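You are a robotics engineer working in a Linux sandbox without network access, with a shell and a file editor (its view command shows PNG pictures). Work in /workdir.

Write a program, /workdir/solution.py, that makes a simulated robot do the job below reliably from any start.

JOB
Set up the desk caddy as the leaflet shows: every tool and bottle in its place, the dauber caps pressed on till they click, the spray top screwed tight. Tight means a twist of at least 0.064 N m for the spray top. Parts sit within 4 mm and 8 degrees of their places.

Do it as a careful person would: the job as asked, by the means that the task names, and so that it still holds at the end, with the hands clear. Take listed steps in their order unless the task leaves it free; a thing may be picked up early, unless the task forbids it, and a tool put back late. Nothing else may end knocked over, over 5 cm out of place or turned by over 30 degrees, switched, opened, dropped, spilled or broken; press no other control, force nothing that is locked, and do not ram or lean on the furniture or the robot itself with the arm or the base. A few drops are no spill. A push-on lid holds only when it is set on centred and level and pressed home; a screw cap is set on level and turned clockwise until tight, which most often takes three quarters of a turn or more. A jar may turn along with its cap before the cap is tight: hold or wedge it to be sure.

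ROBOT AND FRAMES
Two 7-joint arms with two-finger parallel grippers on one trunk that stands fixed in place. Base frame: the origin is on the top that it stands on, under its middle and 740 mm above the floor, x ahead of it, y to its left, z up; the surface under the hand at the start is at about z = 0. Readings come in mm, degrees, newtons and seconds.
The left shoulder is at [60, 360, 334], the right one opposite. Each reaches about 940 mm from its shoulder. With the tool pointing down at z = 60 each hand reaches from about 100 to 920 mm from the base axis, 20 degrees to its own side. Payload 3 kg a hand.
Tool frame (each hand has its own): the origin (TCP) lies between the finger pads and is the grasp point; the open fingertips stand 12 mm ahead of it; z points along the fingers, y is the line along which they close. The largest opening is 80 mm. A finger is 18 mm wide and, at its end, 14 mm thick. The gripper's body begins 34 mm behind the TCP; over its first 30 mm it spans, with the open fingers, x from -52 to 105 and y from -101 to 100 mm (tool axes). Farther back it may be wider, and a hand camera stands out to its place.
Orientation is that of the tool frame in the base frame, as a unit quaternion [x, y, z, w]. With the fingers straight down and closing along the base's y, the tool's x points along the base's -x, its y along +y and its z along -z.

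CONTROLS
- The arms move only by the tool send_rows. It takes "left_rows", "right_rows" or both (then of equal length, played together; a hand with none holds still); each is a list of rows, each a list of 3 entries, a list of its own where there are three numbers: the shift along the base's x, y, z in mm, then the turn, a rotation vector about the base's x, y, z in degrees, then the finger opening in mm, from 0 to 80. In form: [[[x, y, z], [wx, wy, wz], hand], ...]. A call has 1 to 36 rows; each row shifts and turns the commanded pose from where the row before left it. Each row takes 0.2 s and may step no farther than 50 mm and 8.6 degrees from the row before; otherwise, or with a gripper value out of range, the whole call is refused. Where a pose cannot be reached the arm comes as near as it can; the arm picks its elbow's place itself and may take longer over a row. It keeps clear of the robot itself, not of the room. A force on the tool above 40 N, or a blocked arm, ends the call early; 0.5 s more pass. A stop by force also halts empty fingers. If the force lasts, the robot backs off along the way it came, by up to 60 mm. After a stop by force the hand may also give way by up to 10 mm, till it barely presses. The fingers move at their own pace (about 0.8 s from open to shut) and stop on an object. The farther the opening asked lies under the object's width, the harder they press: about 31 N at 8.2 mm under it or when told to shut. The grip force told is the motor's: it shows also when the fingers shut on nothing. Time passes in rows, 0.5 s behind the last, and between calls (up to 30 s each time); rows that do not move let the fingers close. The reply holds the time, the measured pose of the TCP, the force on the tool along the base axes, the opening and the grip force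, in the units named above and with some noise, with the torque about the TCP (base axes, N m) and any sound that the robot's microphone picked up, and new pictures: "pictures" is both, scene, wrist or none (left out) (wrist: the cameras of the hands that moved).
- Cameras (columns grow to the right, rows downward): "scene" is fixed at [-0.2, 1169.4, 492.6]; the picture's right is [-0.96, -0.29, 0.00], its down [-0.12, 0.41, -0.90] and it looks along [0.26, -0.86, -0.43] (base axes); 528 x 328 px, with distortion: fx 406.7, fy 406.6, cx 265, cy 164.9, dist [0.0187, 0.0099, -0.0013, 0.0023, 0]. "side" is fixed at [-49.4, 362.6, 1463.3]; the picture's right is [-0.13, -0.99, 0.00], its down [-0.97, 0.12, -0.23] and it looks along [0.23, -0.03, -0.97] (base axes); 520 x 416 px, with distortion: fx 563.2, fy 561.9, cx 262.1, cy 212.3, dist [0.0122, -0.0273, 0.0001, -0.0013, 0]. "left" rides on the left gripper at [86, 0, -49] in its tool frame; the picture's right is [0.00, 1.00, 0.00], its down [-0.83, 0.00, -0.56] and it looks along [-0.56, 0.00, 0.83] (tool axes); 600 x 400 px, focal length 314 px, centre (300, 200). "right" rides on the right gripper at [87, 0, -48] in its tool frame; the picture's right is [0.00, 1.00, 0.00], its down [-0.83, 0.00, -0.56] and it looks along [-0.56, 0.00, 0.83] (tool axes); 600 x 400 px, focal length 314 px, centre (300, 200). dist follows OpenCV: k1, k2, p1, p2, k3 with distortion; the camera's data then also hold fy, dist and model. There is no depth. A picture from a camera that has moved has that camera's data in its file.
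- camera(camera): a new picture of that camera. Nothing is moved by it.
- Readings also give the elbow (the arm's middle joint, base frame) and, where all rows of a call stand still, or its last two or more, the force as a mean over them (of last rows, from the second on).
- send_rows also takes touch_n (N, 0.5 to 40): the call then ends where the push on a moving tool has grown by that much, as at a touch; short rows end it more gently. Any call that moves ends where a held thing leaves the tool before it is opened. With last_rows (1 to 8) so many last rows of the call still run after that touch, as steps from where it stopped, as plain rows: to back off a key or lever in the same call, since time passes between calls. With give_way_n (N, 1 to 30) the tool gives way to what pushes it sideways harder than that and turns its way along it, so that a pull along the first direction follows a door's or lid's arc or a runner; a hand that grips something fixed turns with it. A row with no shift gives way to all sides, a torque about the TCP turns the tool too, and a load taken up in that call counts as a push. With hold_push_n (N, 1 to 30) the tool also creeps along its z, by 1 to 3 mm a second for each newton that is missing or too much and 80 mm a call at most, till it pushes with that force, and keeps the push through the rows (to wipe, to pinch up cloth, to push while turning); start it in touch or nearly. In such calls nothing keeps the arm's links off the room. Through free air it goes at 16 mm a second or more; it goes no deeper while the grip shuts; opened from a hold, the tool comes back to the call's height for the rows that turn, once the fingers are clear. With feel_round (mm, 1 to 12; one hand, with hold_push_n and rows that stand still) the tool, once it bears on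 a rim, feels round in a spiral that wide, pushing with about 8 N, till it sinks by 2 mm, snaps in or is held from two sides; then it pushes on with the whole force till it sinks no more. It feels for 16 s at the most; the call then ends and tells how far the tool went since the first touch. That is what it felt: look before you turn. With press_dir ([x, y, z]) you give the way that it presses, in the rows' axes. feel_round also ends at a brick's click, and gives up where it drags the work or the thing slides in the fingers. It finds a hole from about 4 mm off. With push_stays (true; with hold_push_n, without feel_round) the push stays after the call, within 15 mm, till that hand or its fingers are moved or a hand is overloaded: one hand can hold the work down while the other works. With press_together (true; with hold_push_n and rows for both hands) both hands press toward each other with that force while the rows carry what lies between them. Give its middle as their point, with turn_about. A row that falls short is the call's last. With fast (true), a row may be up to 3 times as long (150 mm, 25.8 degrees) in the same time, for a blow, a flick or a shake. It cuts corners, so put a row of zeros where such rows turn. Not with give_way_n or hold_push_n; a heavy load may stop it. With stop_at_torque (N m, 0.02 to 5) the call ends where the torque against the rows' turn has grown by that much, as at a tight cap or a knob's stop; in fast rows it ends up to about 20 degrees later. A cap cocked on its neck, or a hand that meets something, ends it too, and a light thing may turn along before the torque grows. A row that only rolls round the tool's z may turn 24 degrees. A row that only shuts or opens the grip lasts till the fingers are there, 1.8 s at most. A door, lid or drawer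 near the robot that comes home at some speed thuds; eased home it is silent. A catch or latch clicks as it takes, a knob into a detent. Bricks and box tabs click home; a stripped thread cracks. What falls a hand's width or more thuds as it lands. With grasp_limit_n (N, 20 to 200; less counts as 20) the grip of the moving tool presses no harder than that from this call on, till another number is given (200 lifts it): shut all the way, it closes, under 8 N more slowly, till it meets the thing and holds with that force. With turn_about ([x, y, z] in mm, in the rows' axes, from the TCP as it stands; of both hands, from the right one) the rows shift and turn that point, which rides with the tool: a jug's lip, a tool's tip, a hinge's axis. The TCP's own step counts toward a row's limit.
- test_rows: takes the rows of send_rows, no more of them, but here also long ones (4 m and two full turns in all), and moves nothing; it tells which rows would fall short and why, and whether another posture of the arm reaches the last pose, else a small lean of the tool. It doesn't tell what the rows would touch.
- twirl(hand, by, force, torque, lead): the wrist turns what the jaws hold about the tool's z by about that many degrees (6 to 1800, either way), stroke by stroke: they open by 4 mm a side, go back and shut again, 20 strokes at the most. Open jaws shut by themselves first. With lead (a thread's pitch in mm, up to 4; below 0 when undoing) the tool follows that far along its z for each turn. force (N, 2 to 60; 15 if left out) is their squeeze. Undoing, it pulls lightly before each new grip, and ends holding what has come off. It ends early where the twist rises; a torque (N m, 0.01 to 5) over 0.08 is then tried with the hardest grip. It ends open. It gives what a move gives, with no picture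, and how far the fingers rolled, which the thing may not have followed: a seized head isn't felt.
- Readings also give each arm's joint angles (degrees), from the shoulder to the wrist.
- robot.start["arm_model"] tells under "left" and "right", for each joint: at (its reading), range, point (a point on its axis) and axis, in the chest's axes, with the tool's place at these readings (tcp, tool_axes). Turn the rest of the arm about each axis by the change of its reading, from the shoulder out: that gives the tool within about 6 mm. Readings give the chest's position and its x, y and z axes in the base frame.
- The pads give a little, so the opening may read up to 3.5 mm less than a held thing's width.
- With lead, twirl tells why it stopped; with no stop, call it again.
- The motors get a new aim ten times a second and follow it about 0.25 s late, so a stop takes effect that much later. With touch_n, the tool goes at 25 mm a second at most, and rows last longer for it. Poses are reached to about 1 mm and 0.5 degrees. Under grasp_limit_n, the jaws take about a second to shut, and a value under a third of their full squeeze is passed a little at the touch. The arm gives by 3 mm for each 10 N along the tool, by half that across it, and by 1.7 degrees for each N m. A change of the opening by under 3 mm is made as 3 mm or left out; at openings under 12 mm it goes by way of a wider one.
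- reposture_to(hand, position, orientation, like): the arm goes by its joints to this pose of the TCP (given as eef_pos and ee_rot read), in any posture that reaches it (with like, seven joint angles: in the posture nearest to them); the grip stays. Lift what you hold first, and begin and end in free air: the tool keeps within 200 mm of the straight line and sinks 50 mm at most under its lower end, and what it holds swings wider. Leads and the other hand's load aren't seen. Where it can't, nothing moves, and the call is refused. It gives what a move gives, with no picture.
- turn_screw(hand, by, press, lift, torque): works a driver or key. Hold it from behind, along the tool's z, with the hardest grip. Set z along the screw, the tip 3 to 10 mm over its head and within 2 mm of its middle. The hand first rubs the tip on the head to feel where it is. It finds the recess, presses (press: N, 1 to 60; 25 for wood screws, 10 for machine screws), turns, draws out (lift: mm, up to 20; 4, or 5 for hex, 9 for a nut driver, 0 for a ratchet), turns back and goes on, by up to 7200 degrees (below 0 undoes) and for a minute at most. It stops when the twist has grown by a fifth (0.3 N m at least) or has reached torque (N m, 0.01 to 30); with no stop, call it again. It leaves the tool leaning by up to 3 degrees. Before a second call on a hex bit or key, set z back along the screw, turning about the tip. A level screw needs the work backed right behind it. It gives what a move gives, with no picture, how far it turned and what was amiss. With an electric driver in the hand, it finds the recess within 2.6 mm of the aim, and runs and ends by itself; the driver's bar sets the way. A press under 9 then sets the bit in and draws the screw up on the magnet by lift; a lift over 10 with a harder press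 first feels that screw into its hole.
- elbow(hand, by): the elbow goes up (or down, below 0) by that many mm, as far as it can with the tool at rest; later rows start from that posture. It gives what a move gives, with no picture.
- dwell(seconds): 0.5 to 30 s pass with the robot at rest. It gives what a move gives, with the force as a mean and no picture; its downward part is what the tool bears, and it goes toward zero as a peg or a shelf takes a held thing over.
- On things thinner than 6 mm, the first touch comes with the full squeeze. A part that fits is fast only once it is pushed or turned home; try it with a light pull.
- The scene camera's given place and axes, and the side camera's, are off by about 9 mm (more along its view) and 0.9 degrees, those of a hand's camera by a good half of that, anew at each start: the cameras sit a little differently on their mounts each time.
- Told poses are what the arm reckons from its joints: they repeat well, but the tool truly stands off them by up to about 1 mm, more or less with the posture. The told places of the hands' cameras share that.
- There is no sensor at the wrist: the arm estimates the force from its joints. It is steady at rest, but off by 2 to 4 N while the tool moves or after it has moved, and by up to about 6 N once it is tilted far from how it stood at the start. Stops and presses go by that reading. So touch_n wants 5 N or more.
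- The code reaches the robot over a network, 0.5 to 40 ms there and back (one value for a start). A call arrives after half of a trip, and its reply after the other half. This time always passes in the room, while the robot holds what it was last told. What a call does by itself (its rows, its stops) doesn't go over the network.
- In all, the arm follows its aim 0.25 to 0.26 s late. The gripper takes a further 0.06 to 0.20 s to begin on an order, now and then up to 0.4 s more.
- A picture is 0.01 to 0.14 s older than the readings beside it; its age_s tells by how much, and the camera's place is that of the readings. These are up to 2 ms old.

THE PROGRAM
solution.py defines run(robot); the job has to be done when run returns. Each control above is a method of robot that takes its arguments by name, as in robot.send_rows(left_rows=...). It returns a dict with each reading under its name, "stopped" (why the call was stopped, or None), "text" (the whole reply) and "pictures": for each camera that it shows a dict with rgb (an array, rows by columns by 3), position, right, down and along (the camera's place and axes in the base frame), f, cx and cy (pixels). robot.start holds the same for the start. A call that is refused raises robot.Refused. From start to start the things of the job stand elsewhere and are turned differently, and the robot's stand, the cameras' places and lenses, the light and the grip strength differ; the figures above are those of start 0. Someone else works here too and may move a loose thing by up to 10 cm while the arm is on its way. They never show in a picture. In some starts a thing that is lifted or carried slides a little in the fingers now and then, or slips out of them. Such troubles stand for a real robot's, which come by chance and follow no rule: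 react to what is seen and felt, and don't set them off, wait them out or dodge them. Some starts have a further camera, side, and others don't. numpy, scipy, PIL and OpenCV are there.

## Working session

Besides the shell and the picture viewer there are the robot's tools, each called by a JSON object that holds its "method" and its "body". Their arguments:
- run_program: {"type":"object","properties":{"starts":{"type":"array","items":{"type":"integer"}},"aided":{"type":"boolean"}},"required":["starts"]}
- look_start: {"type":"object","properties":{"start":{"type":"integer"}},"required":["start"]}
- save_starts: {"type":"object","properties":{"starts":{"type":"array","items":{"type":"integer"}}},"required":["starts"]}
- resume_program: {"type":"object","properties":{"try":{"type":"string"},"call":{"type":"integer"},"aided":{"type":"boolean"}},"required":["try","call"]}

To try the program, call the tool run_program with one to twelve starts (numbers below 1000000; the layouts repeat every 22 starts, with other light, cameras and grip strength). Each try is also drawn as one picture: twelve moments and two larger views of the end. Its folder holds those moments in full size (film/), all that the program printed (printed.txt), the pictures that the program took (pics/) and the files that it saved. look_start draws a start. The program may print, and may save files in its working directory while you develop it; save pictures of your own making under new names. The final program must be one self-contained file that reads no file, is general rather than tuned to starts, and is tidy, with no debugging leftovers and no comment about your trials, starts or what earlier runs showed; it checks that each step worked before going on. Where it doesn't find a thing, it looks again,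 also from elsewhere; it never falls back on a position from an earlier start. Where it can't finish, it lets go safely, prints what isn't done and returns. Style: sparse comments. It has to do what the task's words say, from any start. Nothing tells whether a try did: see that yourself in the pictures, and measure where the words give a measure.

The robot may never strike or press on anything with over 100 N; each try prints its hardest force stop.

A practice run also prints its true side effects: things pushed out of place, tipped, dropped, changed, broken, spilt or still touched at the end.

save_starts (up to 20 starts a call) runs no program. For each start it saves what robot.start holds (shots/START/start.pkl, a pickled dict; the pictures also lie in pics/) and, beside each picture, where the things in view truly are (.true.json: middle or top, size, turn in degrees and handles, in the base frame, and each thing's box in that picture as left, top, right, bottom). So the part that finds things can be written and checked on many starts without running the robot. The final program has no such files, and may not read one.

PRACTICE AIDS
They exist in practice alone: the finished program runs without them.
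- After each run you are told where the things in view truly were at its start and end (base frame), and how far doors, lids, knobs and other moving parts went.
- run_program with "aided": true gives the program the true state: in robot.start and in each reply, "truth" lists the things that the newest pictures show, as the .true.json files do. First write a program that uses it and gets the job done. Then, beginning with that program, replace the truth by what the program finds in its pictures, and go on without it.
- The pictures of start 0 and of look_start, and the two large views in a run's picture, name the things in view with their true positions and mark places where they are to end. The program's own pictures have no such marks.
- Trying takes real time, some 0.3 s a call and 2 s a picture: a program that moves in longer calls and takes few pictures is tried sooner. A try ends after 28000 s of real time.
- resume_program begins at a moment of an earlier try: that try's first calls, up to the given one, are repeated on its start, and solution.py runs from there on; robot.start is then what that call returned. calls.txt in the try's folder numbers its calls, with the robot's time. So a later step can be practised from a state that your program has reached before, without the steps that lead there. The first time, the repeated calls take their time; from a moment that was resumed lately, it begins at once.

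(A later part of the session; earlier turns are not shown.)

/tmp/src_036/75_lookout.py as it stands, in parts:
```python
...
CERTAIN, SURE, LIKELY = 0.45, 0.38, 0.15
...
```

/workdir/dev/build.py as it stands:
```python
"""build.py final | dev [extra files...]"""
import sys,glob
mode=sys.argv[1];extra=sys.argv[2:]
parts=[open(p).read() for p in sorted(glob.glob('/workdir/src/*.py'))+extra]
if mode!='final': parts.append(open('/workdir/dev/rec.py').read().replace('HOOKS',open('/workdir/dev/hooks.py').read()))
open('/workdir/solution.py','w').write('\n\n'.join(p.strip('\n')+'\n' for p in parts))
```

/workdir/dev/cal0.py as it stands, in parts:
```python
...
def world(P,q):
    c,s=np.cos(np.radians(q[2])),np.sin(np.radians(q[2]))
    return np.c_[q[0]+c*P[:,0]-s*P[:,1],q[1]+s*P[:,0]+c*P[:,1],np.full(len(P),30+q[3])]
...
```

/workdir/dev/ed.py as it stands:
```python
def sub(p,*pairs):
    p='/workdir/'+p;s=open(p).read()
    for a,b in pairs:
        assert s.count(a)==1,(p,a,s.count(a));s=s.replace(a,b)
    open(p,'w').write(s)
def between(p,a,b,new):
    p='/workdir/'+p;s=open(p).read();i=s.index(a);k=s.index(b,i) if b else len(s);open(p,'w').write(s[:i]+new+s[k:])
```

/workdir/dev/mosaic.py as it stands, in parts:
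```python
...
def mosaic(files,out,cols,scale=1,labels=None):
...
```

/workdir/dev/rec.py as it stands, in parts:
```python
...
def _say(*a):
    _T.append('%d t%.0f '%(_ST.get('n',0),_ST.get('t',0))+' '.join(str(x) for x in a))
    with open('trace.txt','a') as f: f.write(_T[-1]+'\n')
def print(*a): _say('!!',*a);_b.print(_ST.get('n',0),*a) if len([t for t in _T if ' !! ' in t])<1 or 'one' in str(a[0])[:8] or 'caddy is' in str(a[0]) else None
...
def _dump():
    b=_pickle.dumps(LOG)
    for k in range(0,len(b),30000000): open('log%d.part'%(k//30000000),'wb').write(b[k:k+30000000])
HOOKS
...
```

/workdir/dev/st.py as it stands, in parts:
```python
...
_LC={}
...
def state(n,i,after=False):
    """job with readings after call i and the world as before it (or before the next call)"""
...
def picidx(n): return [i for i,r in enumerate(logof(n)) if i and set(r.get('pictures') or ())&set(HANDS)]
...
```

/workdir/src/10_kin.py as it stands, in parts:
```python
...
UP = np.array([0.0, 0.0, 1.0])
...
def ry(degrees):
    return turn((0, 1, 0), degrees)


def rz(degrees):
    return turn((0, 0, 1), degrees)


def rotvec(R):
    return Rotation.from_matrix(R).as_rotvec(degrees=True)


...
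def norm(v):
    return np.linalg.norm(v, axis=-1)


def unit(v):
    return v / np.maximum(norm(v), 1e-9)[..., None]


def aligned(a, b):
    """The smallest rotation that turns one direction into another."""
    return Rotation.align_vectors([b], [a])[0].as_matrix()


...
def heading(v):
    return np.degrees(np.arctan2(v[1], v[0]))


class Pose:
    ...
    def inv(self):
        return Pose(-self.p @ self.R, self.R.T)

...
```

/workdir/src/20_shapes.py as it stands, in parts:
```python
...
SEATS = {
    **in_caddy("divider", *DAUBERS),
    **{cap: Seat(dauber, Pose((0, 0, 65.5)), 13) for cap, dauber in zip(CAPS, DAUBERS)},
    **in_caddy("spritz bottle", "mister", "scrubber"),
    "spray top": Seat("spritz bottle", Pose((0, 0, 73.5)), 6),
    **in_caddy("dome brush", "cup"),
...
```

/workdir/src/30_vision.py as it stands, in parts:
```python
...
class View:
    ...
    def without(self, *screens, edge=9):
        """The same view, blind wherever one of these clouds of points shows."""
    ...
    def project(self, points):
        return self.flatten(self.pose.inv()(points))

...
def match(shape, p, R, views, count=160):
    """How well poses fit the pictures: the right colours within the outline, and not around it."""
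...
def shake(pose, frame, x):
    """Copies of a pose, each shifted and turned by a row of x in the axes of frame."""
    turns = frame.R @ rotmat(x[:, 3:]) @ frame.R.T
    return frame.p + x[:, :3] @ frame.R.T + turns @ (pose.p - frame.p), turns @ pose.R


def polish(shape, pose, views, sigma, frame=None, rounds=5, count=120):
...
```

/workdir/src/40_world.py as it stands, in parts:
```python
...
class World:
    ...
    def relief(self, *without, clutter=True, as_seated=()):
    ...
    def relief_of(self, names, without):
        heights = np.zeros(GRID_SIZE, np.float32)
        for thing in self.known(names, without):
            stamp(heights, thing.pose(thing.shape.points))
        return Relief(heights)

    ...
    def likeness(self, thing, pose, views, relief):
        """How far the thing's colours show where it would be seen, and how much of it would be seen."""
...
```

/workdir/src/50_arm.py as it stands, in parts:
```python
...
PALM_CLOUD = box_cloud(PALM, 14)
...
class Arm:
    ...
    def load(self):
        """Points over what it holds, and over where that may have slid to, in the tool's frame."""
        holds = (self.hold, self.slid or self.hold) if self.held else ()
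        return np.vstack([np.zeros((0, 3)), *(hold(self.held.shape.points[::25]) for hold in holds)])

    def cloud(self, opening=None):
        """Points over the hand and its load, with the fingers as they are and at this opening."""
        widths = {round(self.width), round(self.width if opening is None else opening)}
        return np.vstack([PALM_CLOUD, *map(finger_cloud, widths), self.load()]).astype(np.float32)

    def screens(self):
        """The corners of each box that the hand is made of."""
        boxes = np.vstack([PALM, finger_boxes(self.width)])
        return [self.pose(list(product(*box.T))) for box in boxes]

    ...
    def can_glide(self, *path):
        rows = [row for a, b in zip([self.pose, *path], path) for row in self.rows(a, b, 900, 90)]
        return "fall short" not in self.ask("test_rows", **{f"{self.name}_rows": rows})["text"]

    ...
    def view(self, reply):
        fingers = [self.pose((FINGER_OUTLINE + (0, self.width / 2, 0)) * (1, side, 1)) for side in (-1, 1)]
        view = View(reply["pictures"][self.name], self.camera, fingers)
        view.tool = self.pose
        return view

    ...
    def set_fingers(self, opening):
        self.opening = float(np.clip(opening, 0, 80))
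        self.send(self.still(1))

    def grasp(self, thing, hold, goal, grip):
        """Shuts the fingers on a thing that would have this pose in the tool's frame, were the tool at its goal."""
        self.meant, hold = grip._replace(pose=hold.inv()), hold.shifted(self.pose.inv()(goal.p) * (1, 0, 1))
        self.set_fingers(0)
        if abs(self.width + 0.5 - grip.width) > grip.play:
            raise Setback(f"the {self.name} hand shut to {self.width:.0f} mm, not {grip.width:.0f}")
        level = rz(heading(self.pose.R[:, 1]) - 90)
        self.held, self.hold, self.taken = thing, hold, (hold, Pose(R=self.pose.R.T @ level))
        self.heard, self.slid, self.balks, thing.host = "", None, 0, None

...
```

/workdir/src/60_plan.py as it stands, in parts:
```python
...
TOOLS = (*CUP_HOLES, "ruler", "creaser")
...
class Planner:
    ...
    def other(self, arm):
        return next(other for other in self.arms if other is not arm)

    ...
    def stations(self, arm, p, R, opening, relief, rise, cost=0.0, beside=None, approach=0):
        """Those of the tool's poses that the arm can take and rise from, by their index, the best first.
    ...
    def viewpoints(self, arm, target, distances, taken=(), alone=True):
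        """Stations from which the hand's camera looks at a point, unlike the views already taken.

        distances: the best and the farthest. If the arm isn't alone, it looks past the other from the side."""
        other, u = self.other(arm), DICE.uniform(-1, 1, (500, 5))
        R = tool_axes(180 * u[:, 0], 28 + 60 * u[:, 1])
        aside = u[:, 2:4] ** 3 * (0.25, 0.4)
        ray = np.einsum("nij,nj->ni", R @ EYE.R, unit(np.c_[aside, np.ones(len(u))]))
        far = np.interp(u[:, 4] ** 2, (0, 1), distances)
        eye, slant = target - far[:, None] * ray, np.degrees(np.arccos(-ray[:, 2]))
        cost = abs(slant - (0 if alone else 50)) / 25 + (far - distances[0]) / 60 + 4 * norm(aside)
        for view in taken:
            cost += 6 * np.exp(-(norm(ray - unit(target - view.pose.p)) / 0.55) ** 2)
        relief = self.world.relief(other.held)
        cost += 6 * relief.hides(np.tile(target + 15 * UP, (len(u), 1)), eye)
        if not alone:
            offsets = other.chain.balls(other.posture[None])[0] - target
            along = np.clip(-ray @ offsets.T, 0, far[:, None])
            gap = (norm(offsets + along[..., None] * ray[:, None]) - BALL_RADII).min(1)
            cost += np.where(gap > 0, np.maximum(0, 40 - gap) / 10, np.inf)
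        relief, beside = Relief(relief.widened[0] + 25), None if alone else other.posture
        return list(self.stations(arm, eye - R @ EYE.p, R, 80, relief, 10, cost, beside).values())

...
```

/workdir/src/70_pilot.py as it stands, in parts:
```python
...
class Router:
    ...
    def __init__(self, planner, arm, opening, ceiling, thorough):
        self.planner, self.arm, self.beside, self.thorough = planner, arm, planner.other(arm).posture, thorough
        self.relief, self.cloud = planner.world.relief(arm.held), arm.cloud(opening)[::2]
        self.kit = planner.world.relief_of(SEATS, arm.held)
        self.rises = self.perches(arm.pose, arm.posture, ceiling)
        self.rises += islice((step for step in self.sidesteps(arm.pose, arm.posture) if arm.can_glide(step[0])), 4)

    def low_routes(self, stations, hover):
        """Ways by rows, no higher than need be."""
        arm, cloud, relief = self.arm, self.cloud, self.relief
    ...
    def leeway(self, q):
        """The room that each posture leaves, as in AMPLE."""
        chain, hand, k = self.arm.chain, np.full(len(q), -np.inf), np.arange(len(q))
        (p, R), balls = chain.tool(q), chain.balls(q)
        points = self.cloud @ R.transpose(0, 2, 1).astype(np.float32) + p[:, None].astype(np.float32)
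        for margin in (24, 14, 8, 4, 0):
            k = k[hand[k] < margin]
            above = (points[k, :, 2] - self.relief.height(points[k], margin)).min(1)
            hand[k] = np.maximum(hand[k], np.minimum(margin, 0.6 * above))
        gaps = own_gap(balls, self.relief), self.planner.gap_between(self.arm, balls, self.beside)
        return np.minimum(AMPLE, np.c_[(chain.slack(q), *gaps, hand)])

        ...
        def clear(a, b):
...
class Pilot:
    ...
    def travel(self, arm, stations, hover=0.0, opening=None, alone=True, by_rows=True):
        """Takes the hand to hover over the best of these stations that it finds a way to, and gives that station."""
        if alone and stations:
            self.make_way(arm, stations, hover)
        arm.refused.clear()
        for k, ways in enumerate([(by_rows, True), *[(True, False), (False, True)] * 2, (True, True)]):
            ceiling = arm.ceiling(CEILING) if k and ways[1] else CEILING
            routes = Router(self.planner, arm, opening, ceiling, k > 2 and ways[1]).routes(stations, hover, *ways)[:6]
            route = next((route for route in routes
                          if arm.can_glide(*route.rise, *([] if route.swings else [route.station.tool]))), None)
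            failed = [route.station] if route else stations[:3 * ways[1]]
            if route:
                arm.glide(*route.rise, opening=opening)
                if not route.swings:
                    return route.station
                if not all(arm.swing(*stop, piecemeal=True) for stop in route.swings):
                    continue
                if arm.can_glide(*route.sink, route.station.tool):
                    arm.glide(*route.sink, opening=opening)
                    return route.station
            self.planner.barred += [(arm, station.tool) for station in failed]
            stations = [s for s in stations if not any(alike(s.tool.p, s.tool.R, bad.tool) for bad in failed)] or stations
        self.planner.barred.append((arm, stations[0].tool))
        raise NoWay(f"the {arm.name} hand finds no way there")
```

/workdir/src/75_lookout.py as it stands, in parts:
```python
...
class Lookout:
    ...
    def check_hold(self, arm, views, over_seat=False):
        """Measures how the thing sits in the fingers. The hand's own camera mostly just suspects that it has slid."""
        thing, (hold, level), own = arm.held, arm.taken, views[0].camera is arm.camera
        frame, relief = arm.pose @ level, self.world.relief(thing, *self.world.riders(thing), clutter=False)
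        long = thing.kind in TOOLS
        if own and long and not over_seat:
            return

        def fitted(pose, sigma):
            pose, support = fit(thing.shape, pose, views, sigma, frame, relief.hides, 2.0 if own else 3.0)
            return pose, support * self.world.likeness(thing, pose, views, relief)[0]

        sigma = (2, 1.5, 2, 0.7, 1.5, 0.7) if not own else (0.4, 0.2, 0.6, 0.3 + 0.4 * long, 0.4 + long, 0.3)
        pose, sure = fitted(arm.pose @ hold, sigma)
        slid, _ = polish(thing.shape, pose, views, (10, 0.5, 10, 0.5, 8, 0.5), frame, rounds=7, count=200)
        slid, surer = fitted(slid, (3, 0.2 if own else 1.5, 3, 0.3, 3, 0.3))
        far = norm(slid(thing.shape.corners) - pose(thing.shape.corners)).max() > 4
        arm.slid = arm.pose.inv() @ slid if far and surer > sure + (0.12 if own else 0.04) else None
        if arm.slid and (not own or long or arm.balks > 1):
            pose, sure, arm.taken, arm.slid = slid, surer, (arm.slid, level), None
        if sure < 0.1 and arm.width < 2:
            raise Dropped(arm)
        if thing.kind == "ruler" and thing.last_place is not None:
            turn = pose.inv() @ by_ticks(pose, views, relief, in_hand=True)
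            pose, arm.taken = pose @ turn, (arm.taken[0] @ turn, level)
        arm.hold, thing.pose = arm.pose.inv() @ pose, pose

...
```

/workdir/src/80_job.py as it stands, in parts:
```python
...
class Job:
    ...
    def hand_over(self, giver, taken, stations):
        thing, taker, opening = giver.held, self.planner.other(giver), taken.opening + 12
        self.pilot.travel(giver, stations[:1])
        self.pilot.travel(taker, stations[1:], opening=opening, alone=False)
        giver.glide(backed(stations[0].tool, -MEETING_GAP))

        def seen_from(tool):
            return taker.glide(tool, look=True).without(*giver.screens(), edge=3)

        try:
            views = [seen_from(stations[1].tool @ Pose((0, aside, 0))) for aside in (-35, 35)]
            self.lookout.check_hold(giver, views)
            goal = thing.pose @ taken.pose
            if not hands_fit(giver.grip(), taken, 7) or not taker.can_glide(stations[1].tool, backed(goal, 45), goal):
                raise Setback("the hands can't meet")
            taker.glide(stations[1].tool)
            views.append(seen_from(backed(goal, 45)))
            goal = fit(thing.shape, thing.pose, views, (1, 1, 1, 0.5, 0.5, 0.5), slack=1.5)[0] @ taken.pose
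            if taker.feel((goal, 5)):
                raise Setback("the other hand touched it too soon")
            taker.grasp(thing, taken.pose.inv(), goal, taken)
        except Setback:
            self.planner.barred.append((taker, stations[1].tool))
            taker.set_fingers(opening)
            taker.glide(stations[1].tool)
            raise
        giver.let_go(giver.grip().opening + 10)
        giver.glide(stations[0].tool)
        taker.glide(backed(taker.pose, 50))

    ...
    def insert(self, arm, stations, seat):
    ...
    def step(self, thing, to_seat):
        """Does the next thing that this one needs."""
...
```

View /workdir/view/a.png

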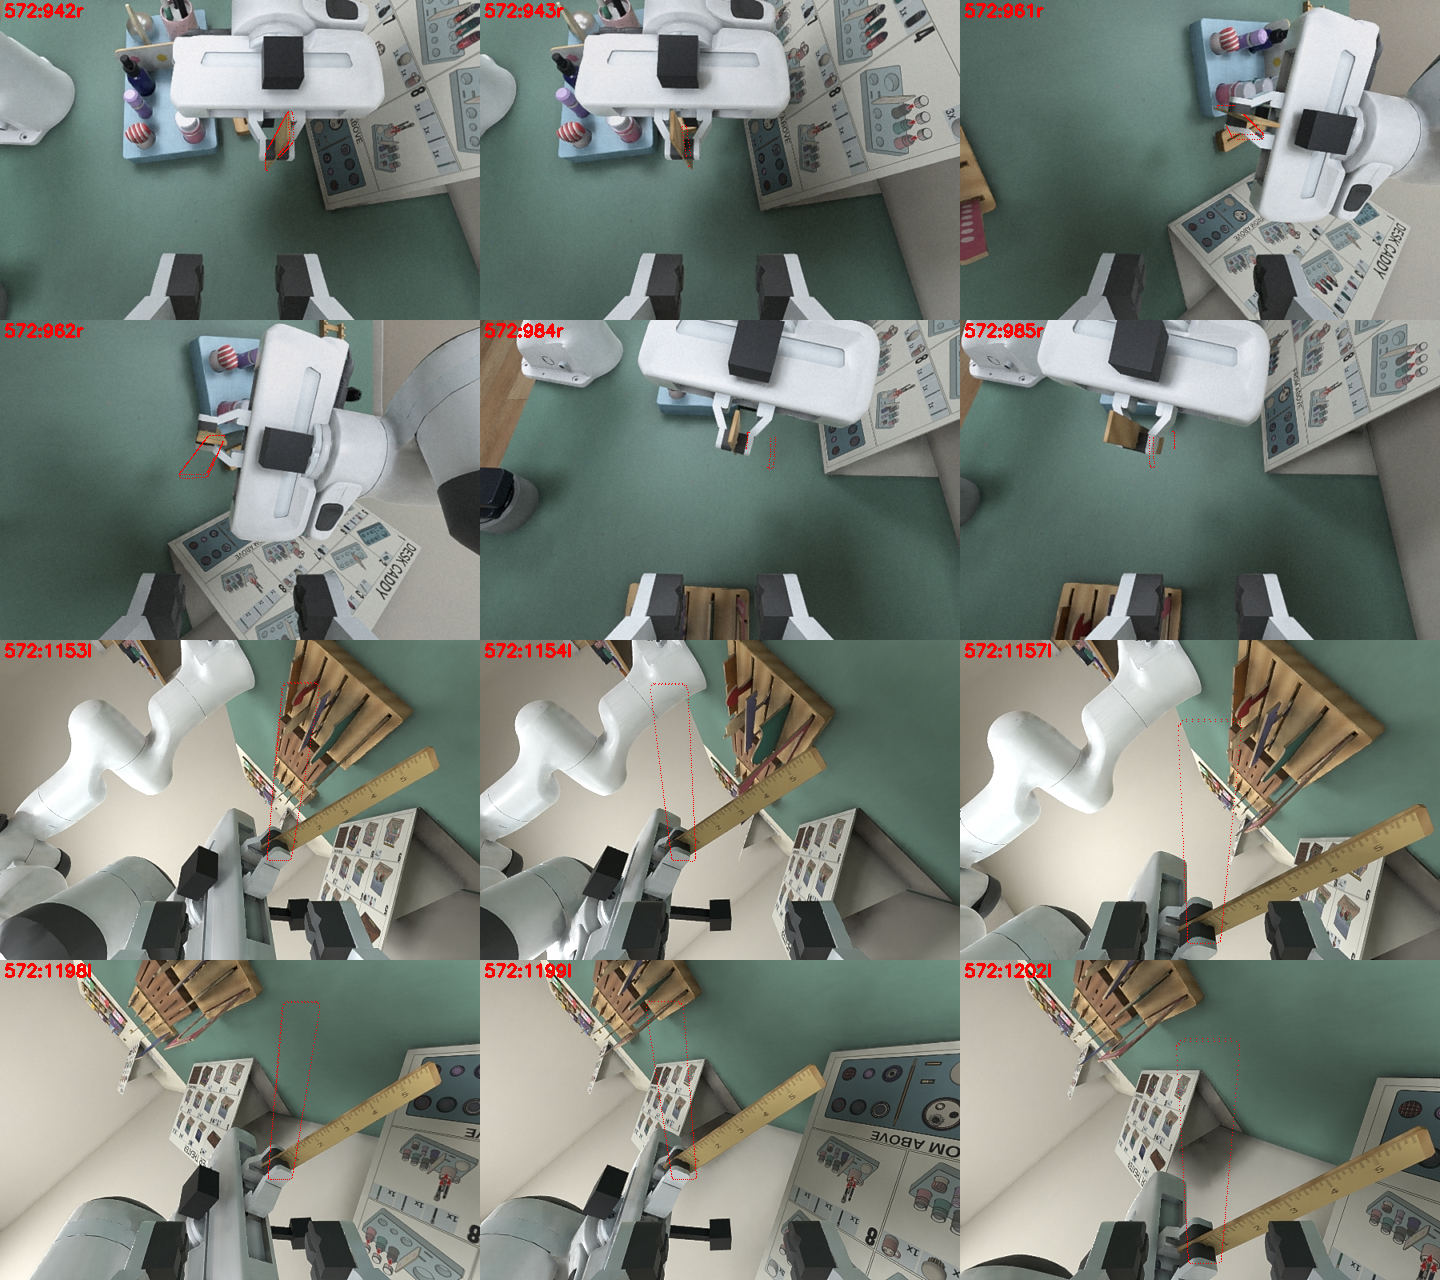

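```bash
cd /workdir; grep -n "^def match" -A42 src/30_vision.py; grep -n "^def aligned" -A8 src/10_kin.py; grep -n "^def ry\|^def rx\|^def rz\|^def rotmat" -A3 src/10_kin.py | head -24; grep -n "^def polish" -A22 src/30_vision.py
```

```text
109:def match(shape, p, R, views, count=160):
110-    """How well poses fit the pictures: the right colours within the outline, and not around it."""
111-    P, N, C = (v[:count] for v in shape.skin)
112-    H, n1, n2, tint = (v[:count] for v in shape.halo)
113-    total, weight = np.zeros(len(p)), np.zeros(len(p))
114-    for view in views:
115-        camera = view.pose
116-        uv, depth = view.project(p + R @ shape.centre)
117-        slack = shape.reach * view.f / np.maximum(depth, 1)
118-        k = np.flatnonzero((depth > 10) & (abs(uv - view.middle) < view.middle + slack[:, None]).all(1))
119-        axes = (R[k].transpose(0, 2, 1) @ camera.R).astype(np.float32)
120-        origin = ((p[k] - camera.p) @ camera.R).astype(np.float32)[:, None]
121-        eye = np.einsum("nji,nj->ni", R[k], camera.p - p[k])
122-        far = norm(eye - shape.centre)[:, None]
123-
124-        def share(points, heed, *colours):
125-            code = view.codes(view.flatten(points.astype(np.float32) @ axes + origin)[0])
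126-            shown, like = heed * (code != BLIND), np.max([LIKENESS[code, c] for c in colours], 0)
127-            return (like * shown).sum(1) / (shown.sum(1) + 1e-6), shown.sum(1) / (heed.sum(1) + 1e-6)
128-
129-        facing = np.maximum(eye @ N.T - (N * P).sum(1), 0) / far
130-        glossy = DOWNCAST[shape.colour] != shape.colour
131-        inside, shown = share(P, facing, as_seen(C, facing, R[k, 2] @ N.T, (camera.p - p[k])[:, 2:] / far) if glossy else C)
132-        limb = (eye @ n1.T - (n1 * H).sum(1) + 3) * (eye @ n2.T - (n2 * H).sum(1) + 3) < 0.06 * far ** 2
133-        around, _ = share(H, limb, tint, shape.colour)
134-        heed = shown ** 2 * (300 / np.maximum(far[:, 0], 150))
135-        total[k] += heed * (inside - 0.7 * around)
136-        weight[k] += heed
137-    return total / (weight + 0.1)
138-
139-
140-def shake(pose, frame, x):
141-    """Copies of a pose, each shifted and turned by a row of x in the axes of frame."""
142-    turns = frame.R @ rotmat(x[:, 3:]) @ frame.R.T
143-    return frame.p + x[:, :3] @ frame.R.T + turns @ (pose.p - frame.p), turns @ pose.R
144-
145-
146-def polish(shape, pose, views, sigma, frame=None, rounds=5, count=120):
147-    frame = frame or Pose(pose(shape.centre))
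148-    best, sigma = np.zeros(6), np.asarray(sigma, float)
149-    for level in 0.62 ** np.arange(rounds):
150-        x = best + level * sigma * DICE.normal(size=(count, 6)) * (np.arange(count) > 0)[:, None]
151-        score = match(shape, *shake(pose, frame, x), views)
59:def aligned(a, b):
60-    """The smallest rotation that turns one direction into another."""
61-    return Rotation.align_vectors([b], [a])[0].as_matrix()
62-
63-
64-def wrap(degrees):
65-    return (degrees + 180) % 360 - 180
66-
67-
31:def rx(degrees):
32-    return turn((1, 0, 0), degrees)
33-
34-
35:def ry(degrees):
36-    return turn((0, 1, 0), degrees)
37-
38-
39:def rz(degrees):
40-    return turn((0, 0, 1), degrees)
41-
42-
--
47:def rotmat(v):
48-    return Rotation.from_rotvec(v, degrees=True).as_matrix()
49-
50-
146:def polish(shape, pose, views, sigma, frame=None, rounds=5, count=120):
147-    frame = frame or Pose(pose(shape.centre))
148-    best, sigma = np.zeros(6), np.asarray(sigma, float)
149-    for level in 0.62 ** np.arange(rounds):
150-        x = best + level * sigma * DICE.normal(size=(count, 6)) * (np.arange(count) > 0)[:, None]
151-        score = match(shape, *shake(pose, frame, x), views)
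152-        score -= 0.004 * ((x / np.maximum(sigma, 1e-6)) ** 2).sum(1)
153-        best = x[np.argsort(-score)[:3 if level > 0.3 else 8]].mean(0)
154-    p, R = shake(pose, frame, best[None])
155-    return Pose(p[0], R[0]), match(shape, p, R, views, 400)[0]
156-
157-
158-def search(shape, views, low, high, rests, allowed, keep=4):
159-    """The best allowed places for a shape within a rectangle, as (score, pose); rests are poses over the origin."""
160-    step = shape.grain
161-    grid = np.mgrid[low[0]:high[0]:step, low[1]:high[1]:step, 0:1].reshape(3, -1).T
162-    grid = grid[allowed(grid)]
163-    P, _, C = shape.skin
164-    found = []
165-    for rest in rests:
166-        anchor = P[norm(P - shape.centre).argmin()] if not shape.holds(shape.centre) else shape.centre
167-        alike = LIKENESS[:, np.flatnonzero(np.bincount(np.r_[C, DOWNCAST[C]]) > 40)].max(1)
168-        codes = np.array([view.codes(view.project(grid + rest(anchor) * UP)[0]) for view in views])
```

```bash
cd /workdir && python - <<'E'
import sys; sys.path.insert(0,'dev')
from ed import sub
sub('src/50_arm.py',
("""        level = rz(heading(self.pose.R[:, 1]) - 90)
        self.held, self.hold, self.taken = thing, hold, (hold, Pose(R=self.pose.R.T @ level))
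""","""        level = Pose(R=ry(heading(self.pose.R[2, ::-2])))
        self.held, self.hold, self.taken = thing, hold, (hold, level)
"""),
('''    def cloud(self, opening=None):
        """Points over the hand and its load, with the fingers as they are and at this opening."""
        widths = {round(self.width), round(self.width if opening is None else opening)}
        return np.vstack([PALM_CLOUD, *map(finger_cloud, widths), self.load()]).astype(np.float32)
''','''    def cloud(self, *widths):
        """Points over the hand and its load, with the fingers at each of these widths."""
        return np.vstack([PALM_CLOUD, *map(finger_cloud, set(map(round, widths))), self.load()]).astype(np.float32)
'''))
sub('src/70_pilot.py',
("""        self.relief, self.cloud = planner.world.relief(arm.held), arm.cloud(opening)[::2]
        self.kit = planner.world.relief_of(SEATS, arm.held)
""","""        self.relief, self.kit = planner.world.relief(arm.held), planner.world.relief_of(SEATS, arm.held)
        width = arm.width if opening is None else opening
        self.cloud = self.hand = arm.cloud(arm.width, width)[::2]
"""),
("""if arm.can_glide(step[0])), 4)
""","""if arm.can_glide(step[0])), 4)
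        # The fingers narrow before the arm swings, and widen after.
        self.hand = arm.cloud(min(arm.width, width), width)[::2]
"""),
("points = self.cloud @ R.transpose(0, 2, 1).astype(np.float32)","points = self.hand @ R.transpose(0, 2, 1).astype(np.float32)"),
("""                    return route.station
                if not all(arm.swing""","""                    return route.station
                if opening is not None and opening < arm.width:
                    arm.set_fingers(opening)
                if not all(arm.swing"""))
sub('src/75_lookout.py',
("""        slid, _ = polish(thing.shape, pose, views, (10, 0.5, 10, 0.5, 8, 0.5), frame, rounds=7, count=200)
        slid, surer = fitted(slid, (3, 0.2 if own else 1.5, 3, 0.3, 3, 0.3))
""","""        slid, surer = slide(pose)
        if long and max(sure, surer) < CERTAIN:
            p, R = shake(pose, frame, np.outer(np.arange(-100, 101, 2.5), (0, 0, 0, 0, 1, 0)))
            best = match(thing.shape, p, R, views).argmax()
            swung, surest = slide(Pose(p[best], R[best]))
            slid, surer = (swung, surest) if surest > surer + 0.1 else (slid, surer)
"""),
("""        sigma = (2, 1.5, 2, 0.7, 1.5, 0.7) if not own""","""        def slide(pose):
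            pose, _ = polish(thing.shape, pose, views, (10, 0.5, 10, 0.5, 8, 0.5), frame, rounds=7, count=200)
            return fitted(pose, (3, 0.2 if own else 1.5, 3, 0.3, 3, 0.3))

        sigma = (2, 1.5, 2, 0.7, 1.5, 0.7) if not own"""))
E
grep -n "^def heading" -A3 src/10_kin.py; cat dev/v.py | head -20
cat > dev/t_hold.py <<'E'
from st import *
import st,re
for run in [r for b in sys.argv[1:] for r in sorted(glob.glob('../runs/'+b+'*'))]:
    n=os.path.basename(run)
    if not glob.glob(run+'/log*'): continue
    P=picidx(n);out=[]
    for l in open(run+'/trace.txt'):
        m=re.match(r'(\d+) t\d+ +hold (.*) like (\S+) (wit\d|own) w \S+ ?(SLID)?',l)
        if not m or m[4]=='own': continue
        i=int(m[1]);ks=[k for k in P if k<=i][-int(m[4][3]):];j=state(n,ks[-1]);taker=j.arm;a=j.planner.other(taker)
        if not a.held or a.held.kind not in TOOLS: continue
        V=[state(n,k).view.without(*a.screens(),edge=3) for k in ks]
        lv=a.taken[1];incl=np.degrees(np.arccos(np.clip(lv.R[1,1],-1,1)));a.taken=(a.taken[0],Pose(R=aligned(lv.R[:,1],np.array([0,1.,0]))@lv.R));t0=a.taken
        was=state(n,i,True);was=[x for x in was.arms if x.name==a.name][0].hold
        j.lookout.check_hold(a,V);t=a.held;like=j.world.likeness(t,t.pose,V,j.world.relief(t,clutter=False))[0]
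        d=norm(was(t.shape.corners)-a.hold(t.shape.corners)).max()
        if d>2.5 or float(m[3])<0.5: out.append(f"{i} {t.name[:5]} incl{incl:.0f} old {m[3]}{'S'*bool(m[5])} new {like:.2f}{'S'*(a.taken is not t0)} d{d:.0f} piv{rotvec(a.hold.R@t0[0].R.T).round()}")
    print(n[-3:],' | '.join(out),flush=True);st._LC.clear()
E
cd dev; (OMP_NUM_THREADS=1 timeout 560 python t_hold.py 052 > /tmp/h1.txt 2>&1 & OMP_NUM_THREADS=1 timeout 560 python t_hold.py 051 > /tmp/h2.txt 2>&1; wait); cat /tmp/h1.txt /tmp/h2.txt
```

```text
68:def heading(v):
69-    return np.degrees(np.arctan2(v[1], v[0]))
70-
71-
import sys,glob,time; sys.path.insert(0,'/workdir/dev')
from lg import *
np.set_printoptions(suppress=True,precision=1,linewidth=200)
for _f in sorted(glob.glob('/workdir/src/[1-9]*.py')): exec(compile(open(_f).read(),_f,'exec'))
def tpose(r,h): return Pose(r[h+'_eef_pos'],Rotation.from_quat(r[h+'_ee_rot']).as_matrix())
def fing(r,h):
    T=tpose(r,h);w=r[h+'_width']/2
    return [T([(x*a,s*(w+y),z) for x in(-1,1) for a,y,z in((9,0,12),(9,14,12),(9,0,-6),(11,20,-6),(12,4,-30),(15,60,-34))]) for s in(-1,1)]
def views_of(L,cams=None):
    cams=cams or {h:Camera() for h in HANDS}
    V=[]
    for i,h,r in shots(L):
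        v=View(r['pictures'][h],cams[h],fing(r,h) if h+'_width' in r else ());v.i,v.h,v.r=i,h,r;V.append(v)
    return V,cams
def draw(v,items,scale=2,box=None):
    im=cv2.resize(v.rgb[...,::-1],None,fx=scale,fy=scale,interpolation=cv2.INTER_CUBIC);U=[]
    for s,p in items:
        P,n,_,_=outline(s,p,v);uv=(v.project(P)[0]+.5)*scale;U.append(uv)
        for a in uv.astype(int): im[max(a[1],0):a[1]+1+(scale>3),max(a[0],0):a[0]+1+(scale>3)]=(0,255,255)
    if box:
542 
545 965 ruler incl24 old 0.84S new 0.86S d6 piv[-0. -2. -1.] | 990 ruler incl29 old 0.43 new 0.43 d2 piv[-0.  1. -0.]
546 696 detai incl0 old 0.75 new 0.72 d3 piv[-0. -0.  0.]
547 689 glue  incl0 old 0.80 new 0.78S d11 piv[-0. -5.  1.] | 810 creas incl0 old 0.47 new 0.47 d0 piv[-0. -0.  0.] | 883 ruler incl27 old 0.82S new 0.37 d18 piv[-0.  0. -0.] | 908 ruler incl26 old 0.39 new 0.39 d1 piv[ 0. -2. -1.]
560 
564 
567 
568 1012 ruler incl10 old 0.27 new 0.28 d0 piv[-0.  0.  0.]
569 817 creas incl0 old 0.47 new 0.47 d0 piv[-0. -0. -0.] | 904 ruler incl25 old 0.64S new 0.42 d10 piv[0. 0. 0.] | 939 ruler incl45 old 0.57 new 0.56 d3 piv[-0. -2. -0.]
572 943 ruler incl58 old 0.22S new 0.00 d17 piv[-0.  0. -0.] | 962 ruler incl58 old 0.22S new 0.42S d33 piv[  0. -13.  -0.] | 985 ruler incl58 old 0.01 new 0.01 d0 piv[ 0. -0.  0.] | 1007 ruler incl58 old 0.01 new 0.01 d1 piv[0. 0. 0.] | 1026 ruler incl58 old 0.02 new 0.02 d0 piv[ 0.  0. -0.] | 1049 ruler incl58 old 0.57S new 0.01 d35 piv[-0. -0. -0.] | 1154 ruler incl11 old 0.47 new 0.65S d114 piv[ 0. 51.  0.] | 1199 ruler incl11 old 0.24 new 0.76S d118 piv[ 0. 51. -0.] | 1220 ruler incl11 old 0.20 new 0.69S d116 piv[-0. 51.  0.] | 1240 ruler incl11 old 0.17 new 0.81S d118 piv[-0. 52.  0.] | 1312 ruler incl19 old 0.46S new 0.82S d11 piv[ 0. -4. -1.] | 1337 ruler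 incl36 old 0.39S new 0.39 d1 piv[ 0.  0. -0.]
582 1035 ruler incl12 old 0.33 new 0.33 d1 piv[ 0.  1. -0.]
484 720 detai incl0 old 0.84 new 0.83 d4 piv[ 0.  1. -1.] | 859 ruler incl0 old 0.88 new 0.87S d15 piv[0. 5. 0.] | 893 ruler incl1 old 0.46 new 0.45 d0 piv[ 0.  0. -0.]
488 792 mop b incl15 old 0.77S new 0.78S d3 piv[1. 0. 0.] | 958 ruler incl20 old 0.36 new 0.37 d1 piv[0. 0. 0.]
490 
492 825 ruler incl0 old 0.46 new 0.45 d1 piv[-0.  0.  0.]
494 1055 mop b incl54 old 0.66 new 0.65 d4 piv[0. 0. 0.] | 1237 ruler incl0 old 0.91S new 0.89 d31 piv[-0.  0.  0.] | 1254 ruler incl0 old 0.87S new 0.80 d11 piv[ 0. -0. -0.] | 1334 ruler incl13 old 0.80S new 0.80 d5 piv[ 0. -0.  0.] | 1357 ruler incl49 old 0.70S new 0.68S d7 piv[-0.  0.  0.]
498 
501 
502 
503 971 mop b incl0 old 0.69S new 0.69S d3 piv[0. 1. 0.] | 1116 ruler incl29 old 0.55 new 0.81S d14 piv[ 0. -0. -1.] | 1151 ruler incl38 old 0.32 new 0.32 d1 piv[ 0.  0. -0.]
506 951 ruler incl42 old 0.39 new 0.39 d1 piv[ 0. -0. -0.]
516 
538 1195 ruler incl0 old 0.97S new 0.71 d32 piv[ 0.  0. -0.] | 1310 ruler incl24 old 0.60S new 0.67S d39 piv[  0. -37.  -0.] | 1374 ruler incl0 old 0.82 new 0.89S d9 piv[ 0. -0. -0.]
```

```bash
cd /workdir/dev; cat > t_hold2.py <<'E'
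from st import *
import st
ims=[];lab=[]
for n,i in [a.split(':') for a in sys.argv[1:]]:
    i=int(i);ks=[k for k in picidx(n) if k<=i][-2:];j=state(n,ks[-1]);a=j.planner.other(j.arm)
    V=[state(n,k).view.without(*a.screens(),edge=3) for k in ks]
    lv=a.taken[1];a.taken=(a.taken[0],Pose(R=aligned(lv.R[:,1],np.array([0,1.,0]))@lv.R));t0=a.taken;t=a.held
    was=a.pose@[x for x in state(n,i,True).arms if x.name==a.name][0].hold
    res=[]
    for _ in range(4):
        a.taken=t0;j.lookout.check_hold(a,V);res.append(t.pose);print(n,i,(was.inv()(t.centre)-t.shape.centre).round(),rotvec(t.pose.R@was.R.T).round(),a.taken is not t0)
    for v in V:
        im=np.ascontiguousarray(v.rgb[...,::-1])
        for pose,c in ((a.pose@t0[0],(255,0,0)),(was,(0,0,255)),(res[0],(0,255,0))):
            cv2.polylines(im,[cv2.convexHull(v.project(pose(t.shape.corners))[0].astype(np.int32))],True,c,1)
        ims.append(im);lab.append(f'{n[-3:]}:{i}')
    st._LC.clear()
mosaic(ims,'/workdir/view/a.png',4,0.7,lab)
E
OMP_NUM_THREADS=1 python t_hold2.py 051_start538:1310 052_start547:883 051_start494:1237 051_start538:1195 052_start569:904 052_start547:689
```

```text
051_start538 1310 [ 2.  9. -1.] [-14.   3.  18.] True
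051_start538 1310 [ 1. 10.  4.] [-11.   3.  16.] True
051_start538 1310 [ 2. 14. -5.] [-9.  3. 15.] True
051_start538 1310 [ 2. 13. -6.] [-11.   3.  16.] True
052_start547 883 [3. 2. 5.] [-0. -1. -4.] True
052_start547 883 [-2.  1. 15.] [  2.  -4. -10.] True
052_start547 883 [3. 2. 8.] [-0. -1. -4.] True
052_start547 883 [-1.  2.  8.] [-1. -2. -4.] True
051_start494 1237 [-0. 16.  1.] [-12.  -1.  -1.] False
051_start494 1237 [-0.  0.  3.] [-0. -0. -1.] True
051_start494 1237 [-0. -0.  1.] [ 0. -0. -0.] True
051_start494 1237 [-0. 16.  1.] [-12.  -1.  -1.] False
051_start538 1195 [-1. 11.  1.] [-8.  1.  1.] True
051_start538 1195 [-0. 16.  4.] [-12.   1.   3.] False
051_start538 1195 [-0. 16.  4.] [-12.   1.   3.] False
051_start538 1195 [-0. 16.  4.] [-12.   1.   3.] False
052_start569 904 [2. 1. 6.] [ 3.  3. -2.] False
052_start569 904 [3. 2. 3.] [ 3.  2. -2.] True
052_start569 904 [ 1.  1. -3.] [ 0.  3. -0.] True
052_start569 904 [2. 1. 6.] [ 3.  3. -2.] False
052_start547 689 [-0.  6. -3.] [ 0. -0. -0.] True
052_start547 689 [-0.  6. -2.] [-1. -1. -0.] True
052_start547 689 [-0.  7. -6.] [-2. -1. -0.] True
052_start547 689 [-0.  4. -2.] [-2. -1.  0.] True
```

View /workdir/view/a.png

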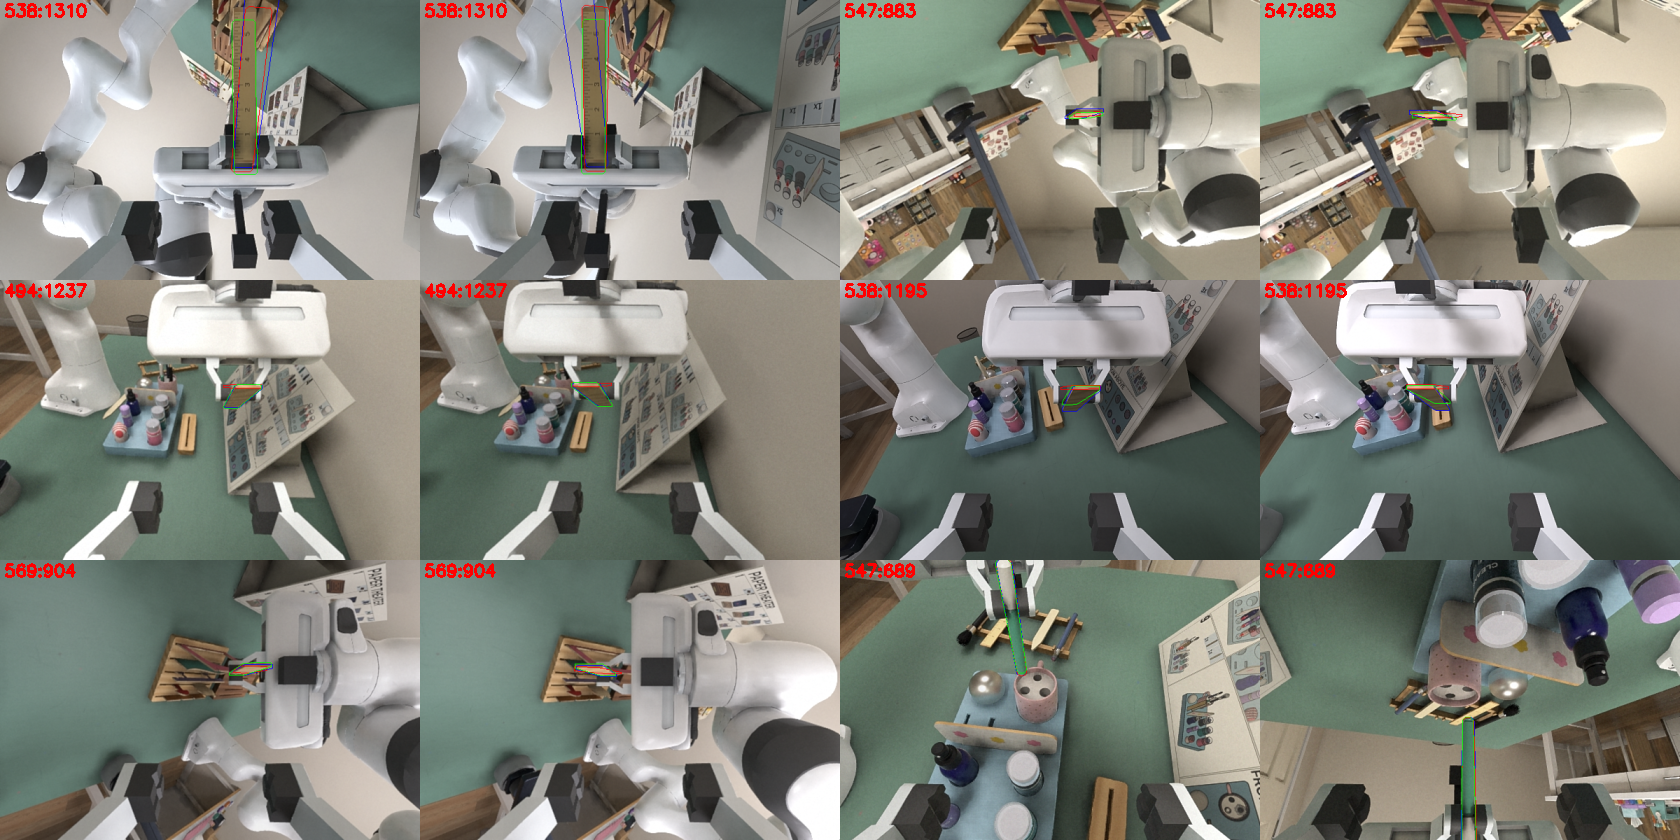

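```bash
cd /workdir/dev; cat > t_hold3.py <<'E'
from st import *
import st
ims=[];lab=[]
for n,i in [a.split(':') for a in sys.argv[1:]]:
    i=int(i);P=picidx(n);ks=[k for k in P if k<=i][-2:]+[k for k in P if k>i][:1];j=state(n,ks[1]);a=j.planner.other(j.arm)
    V=[state(n,k).view.without(*a.screens(),edge=3) for k in ks]
    lv=a.taken[1];a.taken=(a.taken[0],Pose(R=aligned(lv.R[:,1],np.array([0,1.,0]))@lv.R));t0=a.taken;t=a.held
    nom=a.pose@t0[0];res=[];out=[]
    for _ in range(4):
        a.taken=t0;j.lookout.check_hold(a,V[:2]);p1=t.pose;j.lookout.check_hold(a,V);res.append(t.pose)
        out.append(f'{(nom.inv()(p1(UP*134))-UP*134).round()}>{(nom.inv()(t.pose(UP*134))-UP*134).round()}')
    print(n[-3:],i,*out)
    for v in V[1:]:
        im=np.ascontiguousarray(v.rgb[...,::-1])
        for pose,c in ((nom,(255,0,0)),(res[0],(0,255,0))):
            cv2.polylines(im,[cv2.convexHull(v.project(pose(t.shape.corners))[0].astype(np.int32))],True,c,1)
        ims.append(im);lab.append(f'{n[-3:]}:{i}')
    st._LC.clear()
mosaic(ims,'/workdir/view/a.png',4,0.7,lab)
E
OMP_NUM_THREADS=1 python t_hold3.py 052_start547:883 051_start494:1237 051_start538:1195 052_start569:904 052_start545:965 052_start572:886
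```

```text
547 883 [  1.   2. -11.]>[ -1.   2. -11.] [-0.  2. -9.]>[-1.  1. -8.] [ 1.  2. -6.]>[  1.   2. -16.] [-1.  2. -4.]>[-11.   2.   0.]
494 1237 [1. 0. 0.]>[ 1. -3.  4.] [1. 0. 0.]>[1. 0. 0.] [ 1. -3.  4.]>[ 1. -3.  4.] [1. 0. 0.]>[ 1. -3.  2.]
538 1195 [ 0. -0. -0.]>[ 0. -0. -0.] [ 0. -3.  0.]>[ 0. -3.  0.] [ 0. -0. -0.]>[ 0. -0. -0.] [ 1. -4. -4.]>[ 1. -4. -4.]
569 904 [ 2.  1. -5.]>[ 2. -2. -5.] [ 1. -1.  0.]>[ 1. -1.  0.] [-1.  0.  2.]>[-0. -1.  5.] [ 1. -1.  0.]>[ 1. -1.  0.]
545 965 [-1.  1. -9.]>[ 1.  1. -8.] [ -1.   1. -11.]>[  0.  -0. -16.] [ -0.   0. -13.]>[ -0.   0. -13.] [ -1.   1. -10.]>[-2.  1. -9.]
572 886 [2. 3. 1.]>[-1.  5.  9.] [-1.  5.  8.]>[-2.  5.  8.] [2. 3. 1.]>[-1.  5. 13.] [-1.  5.  8.]>[-2.  5.  8.]
```

View /workdir/view/a.png

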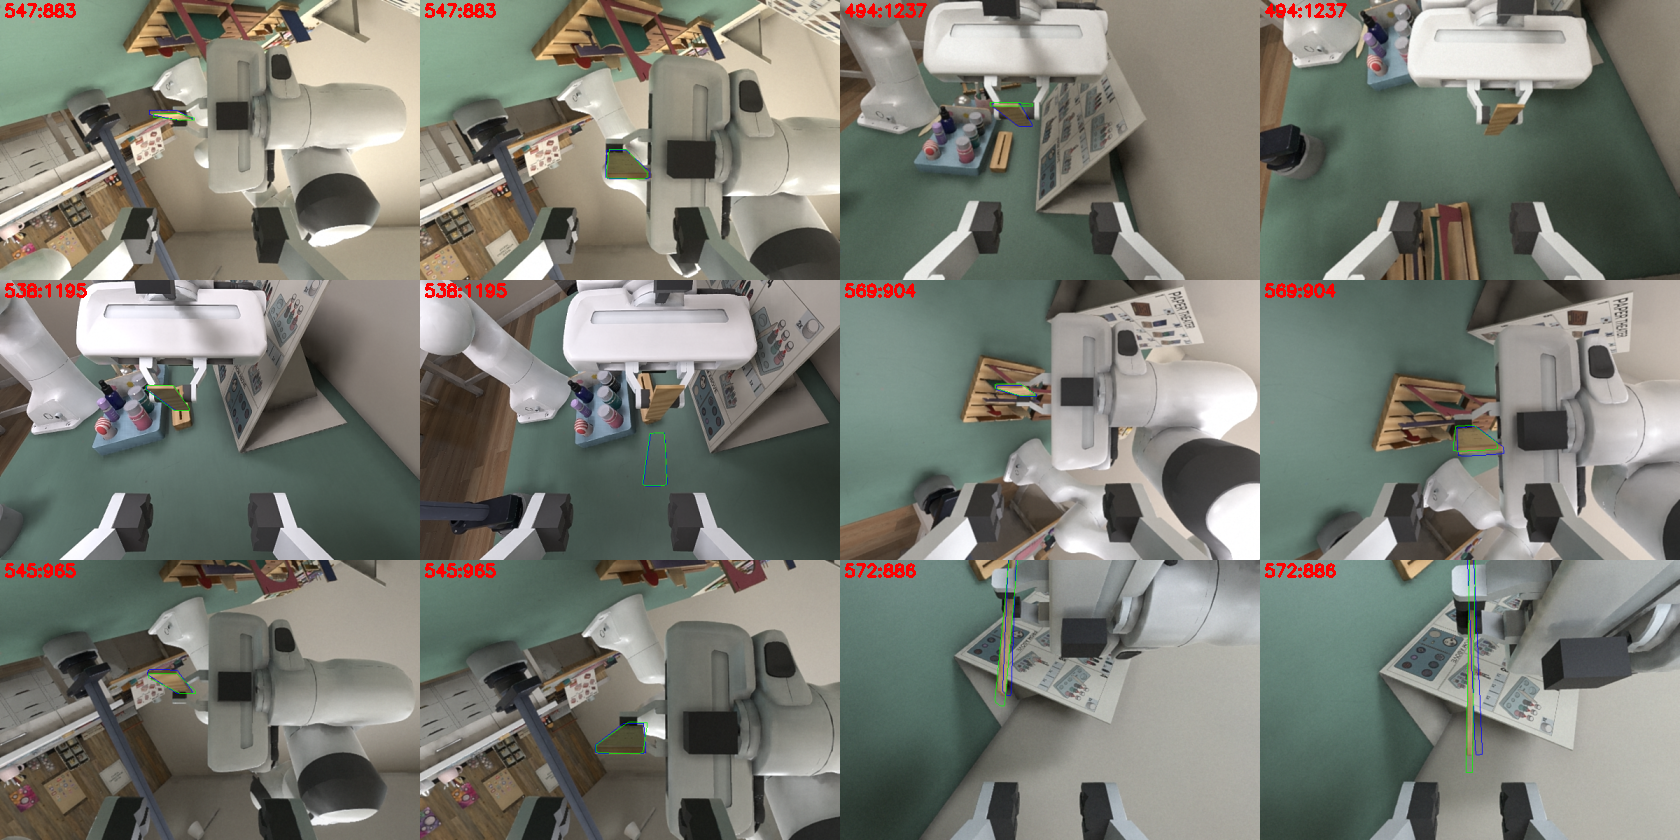

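```bash
cd /workdir && python - <<'E'
import sys; sys.path.insert(0,'dev')
from ed import sub
sub('src/80_job.py',
("""        try:
            views = [seen_from(stations[1].tool @ Pose((0, aside, 0))) for aside in (-35, 35)]
""","""        def aside(side):
            tools = (stations[1].tool @ Pose((0, 35 * side, 0), rz(roll * side)) for roll in (50, 25, 0))
            return next(filter(taker.can_glide, tools), stations[1].tool)

        try:
            views = [seen_from(aside(side)) for side in (-1, 1)]
"""))
sub('src/60_plan.py',
("""            cost += 6 * np.exp(-(norm(ray - unit(target - view.pose.p)) / 0.55) ** 2)
""","""            before = unit(target - view.pose.p)
            cost += 6 * np.exp(-(norm(ray - before) / 0.55) ** 2)
            cost += 0 if alone else 4 * np.exp(-(np.cross(ray, before)[:, 2] / 0.25) ** 2)
"""))
s=open('dev/rec.py').read()
s=s.replace("""    b=_pickle.dumps(LOG)
    for k in range(0,len(b),30000000): open('log%d.part'%(k//30000000),'wb').write(b[k:k+30000000])""",
"""    import resource;_say('rss',resource.getrusage(resource.RUSAGE_SELF).ru_maxrss//1024)
    class _W:
        n=0
        def write(s,b):
            with open('log%d.part'%(s.n//28000000),'ab') as f: f.write(b)
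            s.n+=len(b)
    _pickle.dump(LOG,_W())""")
open('dev/rec.py','w').write(s)
E
rm -rf runs/0[0-3]*/log*.part runs/04[0-7]*/log*.part 2>/dev/null; du -sh runs
cat dev/t_smoke.py | head -30; python dev/build.py dev
```

```text
9.0G	runs
from st import *
import time
for n in sys.argv[1:]:
    L=logof(n); seen=set()
    for i in range(50,len(L)-1,7):
        w=L[i].get('world')
        if not w: continue
        hs=[(a,w['arms'][a][2]) for a in HANDS if w['arms'][a][2]]
        if len(hs)!=1 or hs[0] in seen: continue
        seen.add(hs[0])
        j=state(n,i);arm=[a for a in j.arms if a.held][0]
        g=arm.grip(); arm.meant=g
        for f in ('hand_over','put_down','insert','put_back'):
            setattr(j,f,(lambda f:lambda *a:f)(f))
        t=time.time();out=[]
        for seat in (j.world.seat(arm.held),None):
            try: out.append(j.carry_on(arm,Errand(j.planner,arm.held,seat)))
            except Setback as s: out.append(str(s))
        print(n,i,hs[0],out,round(time.time()-t,1),flush=True)
```

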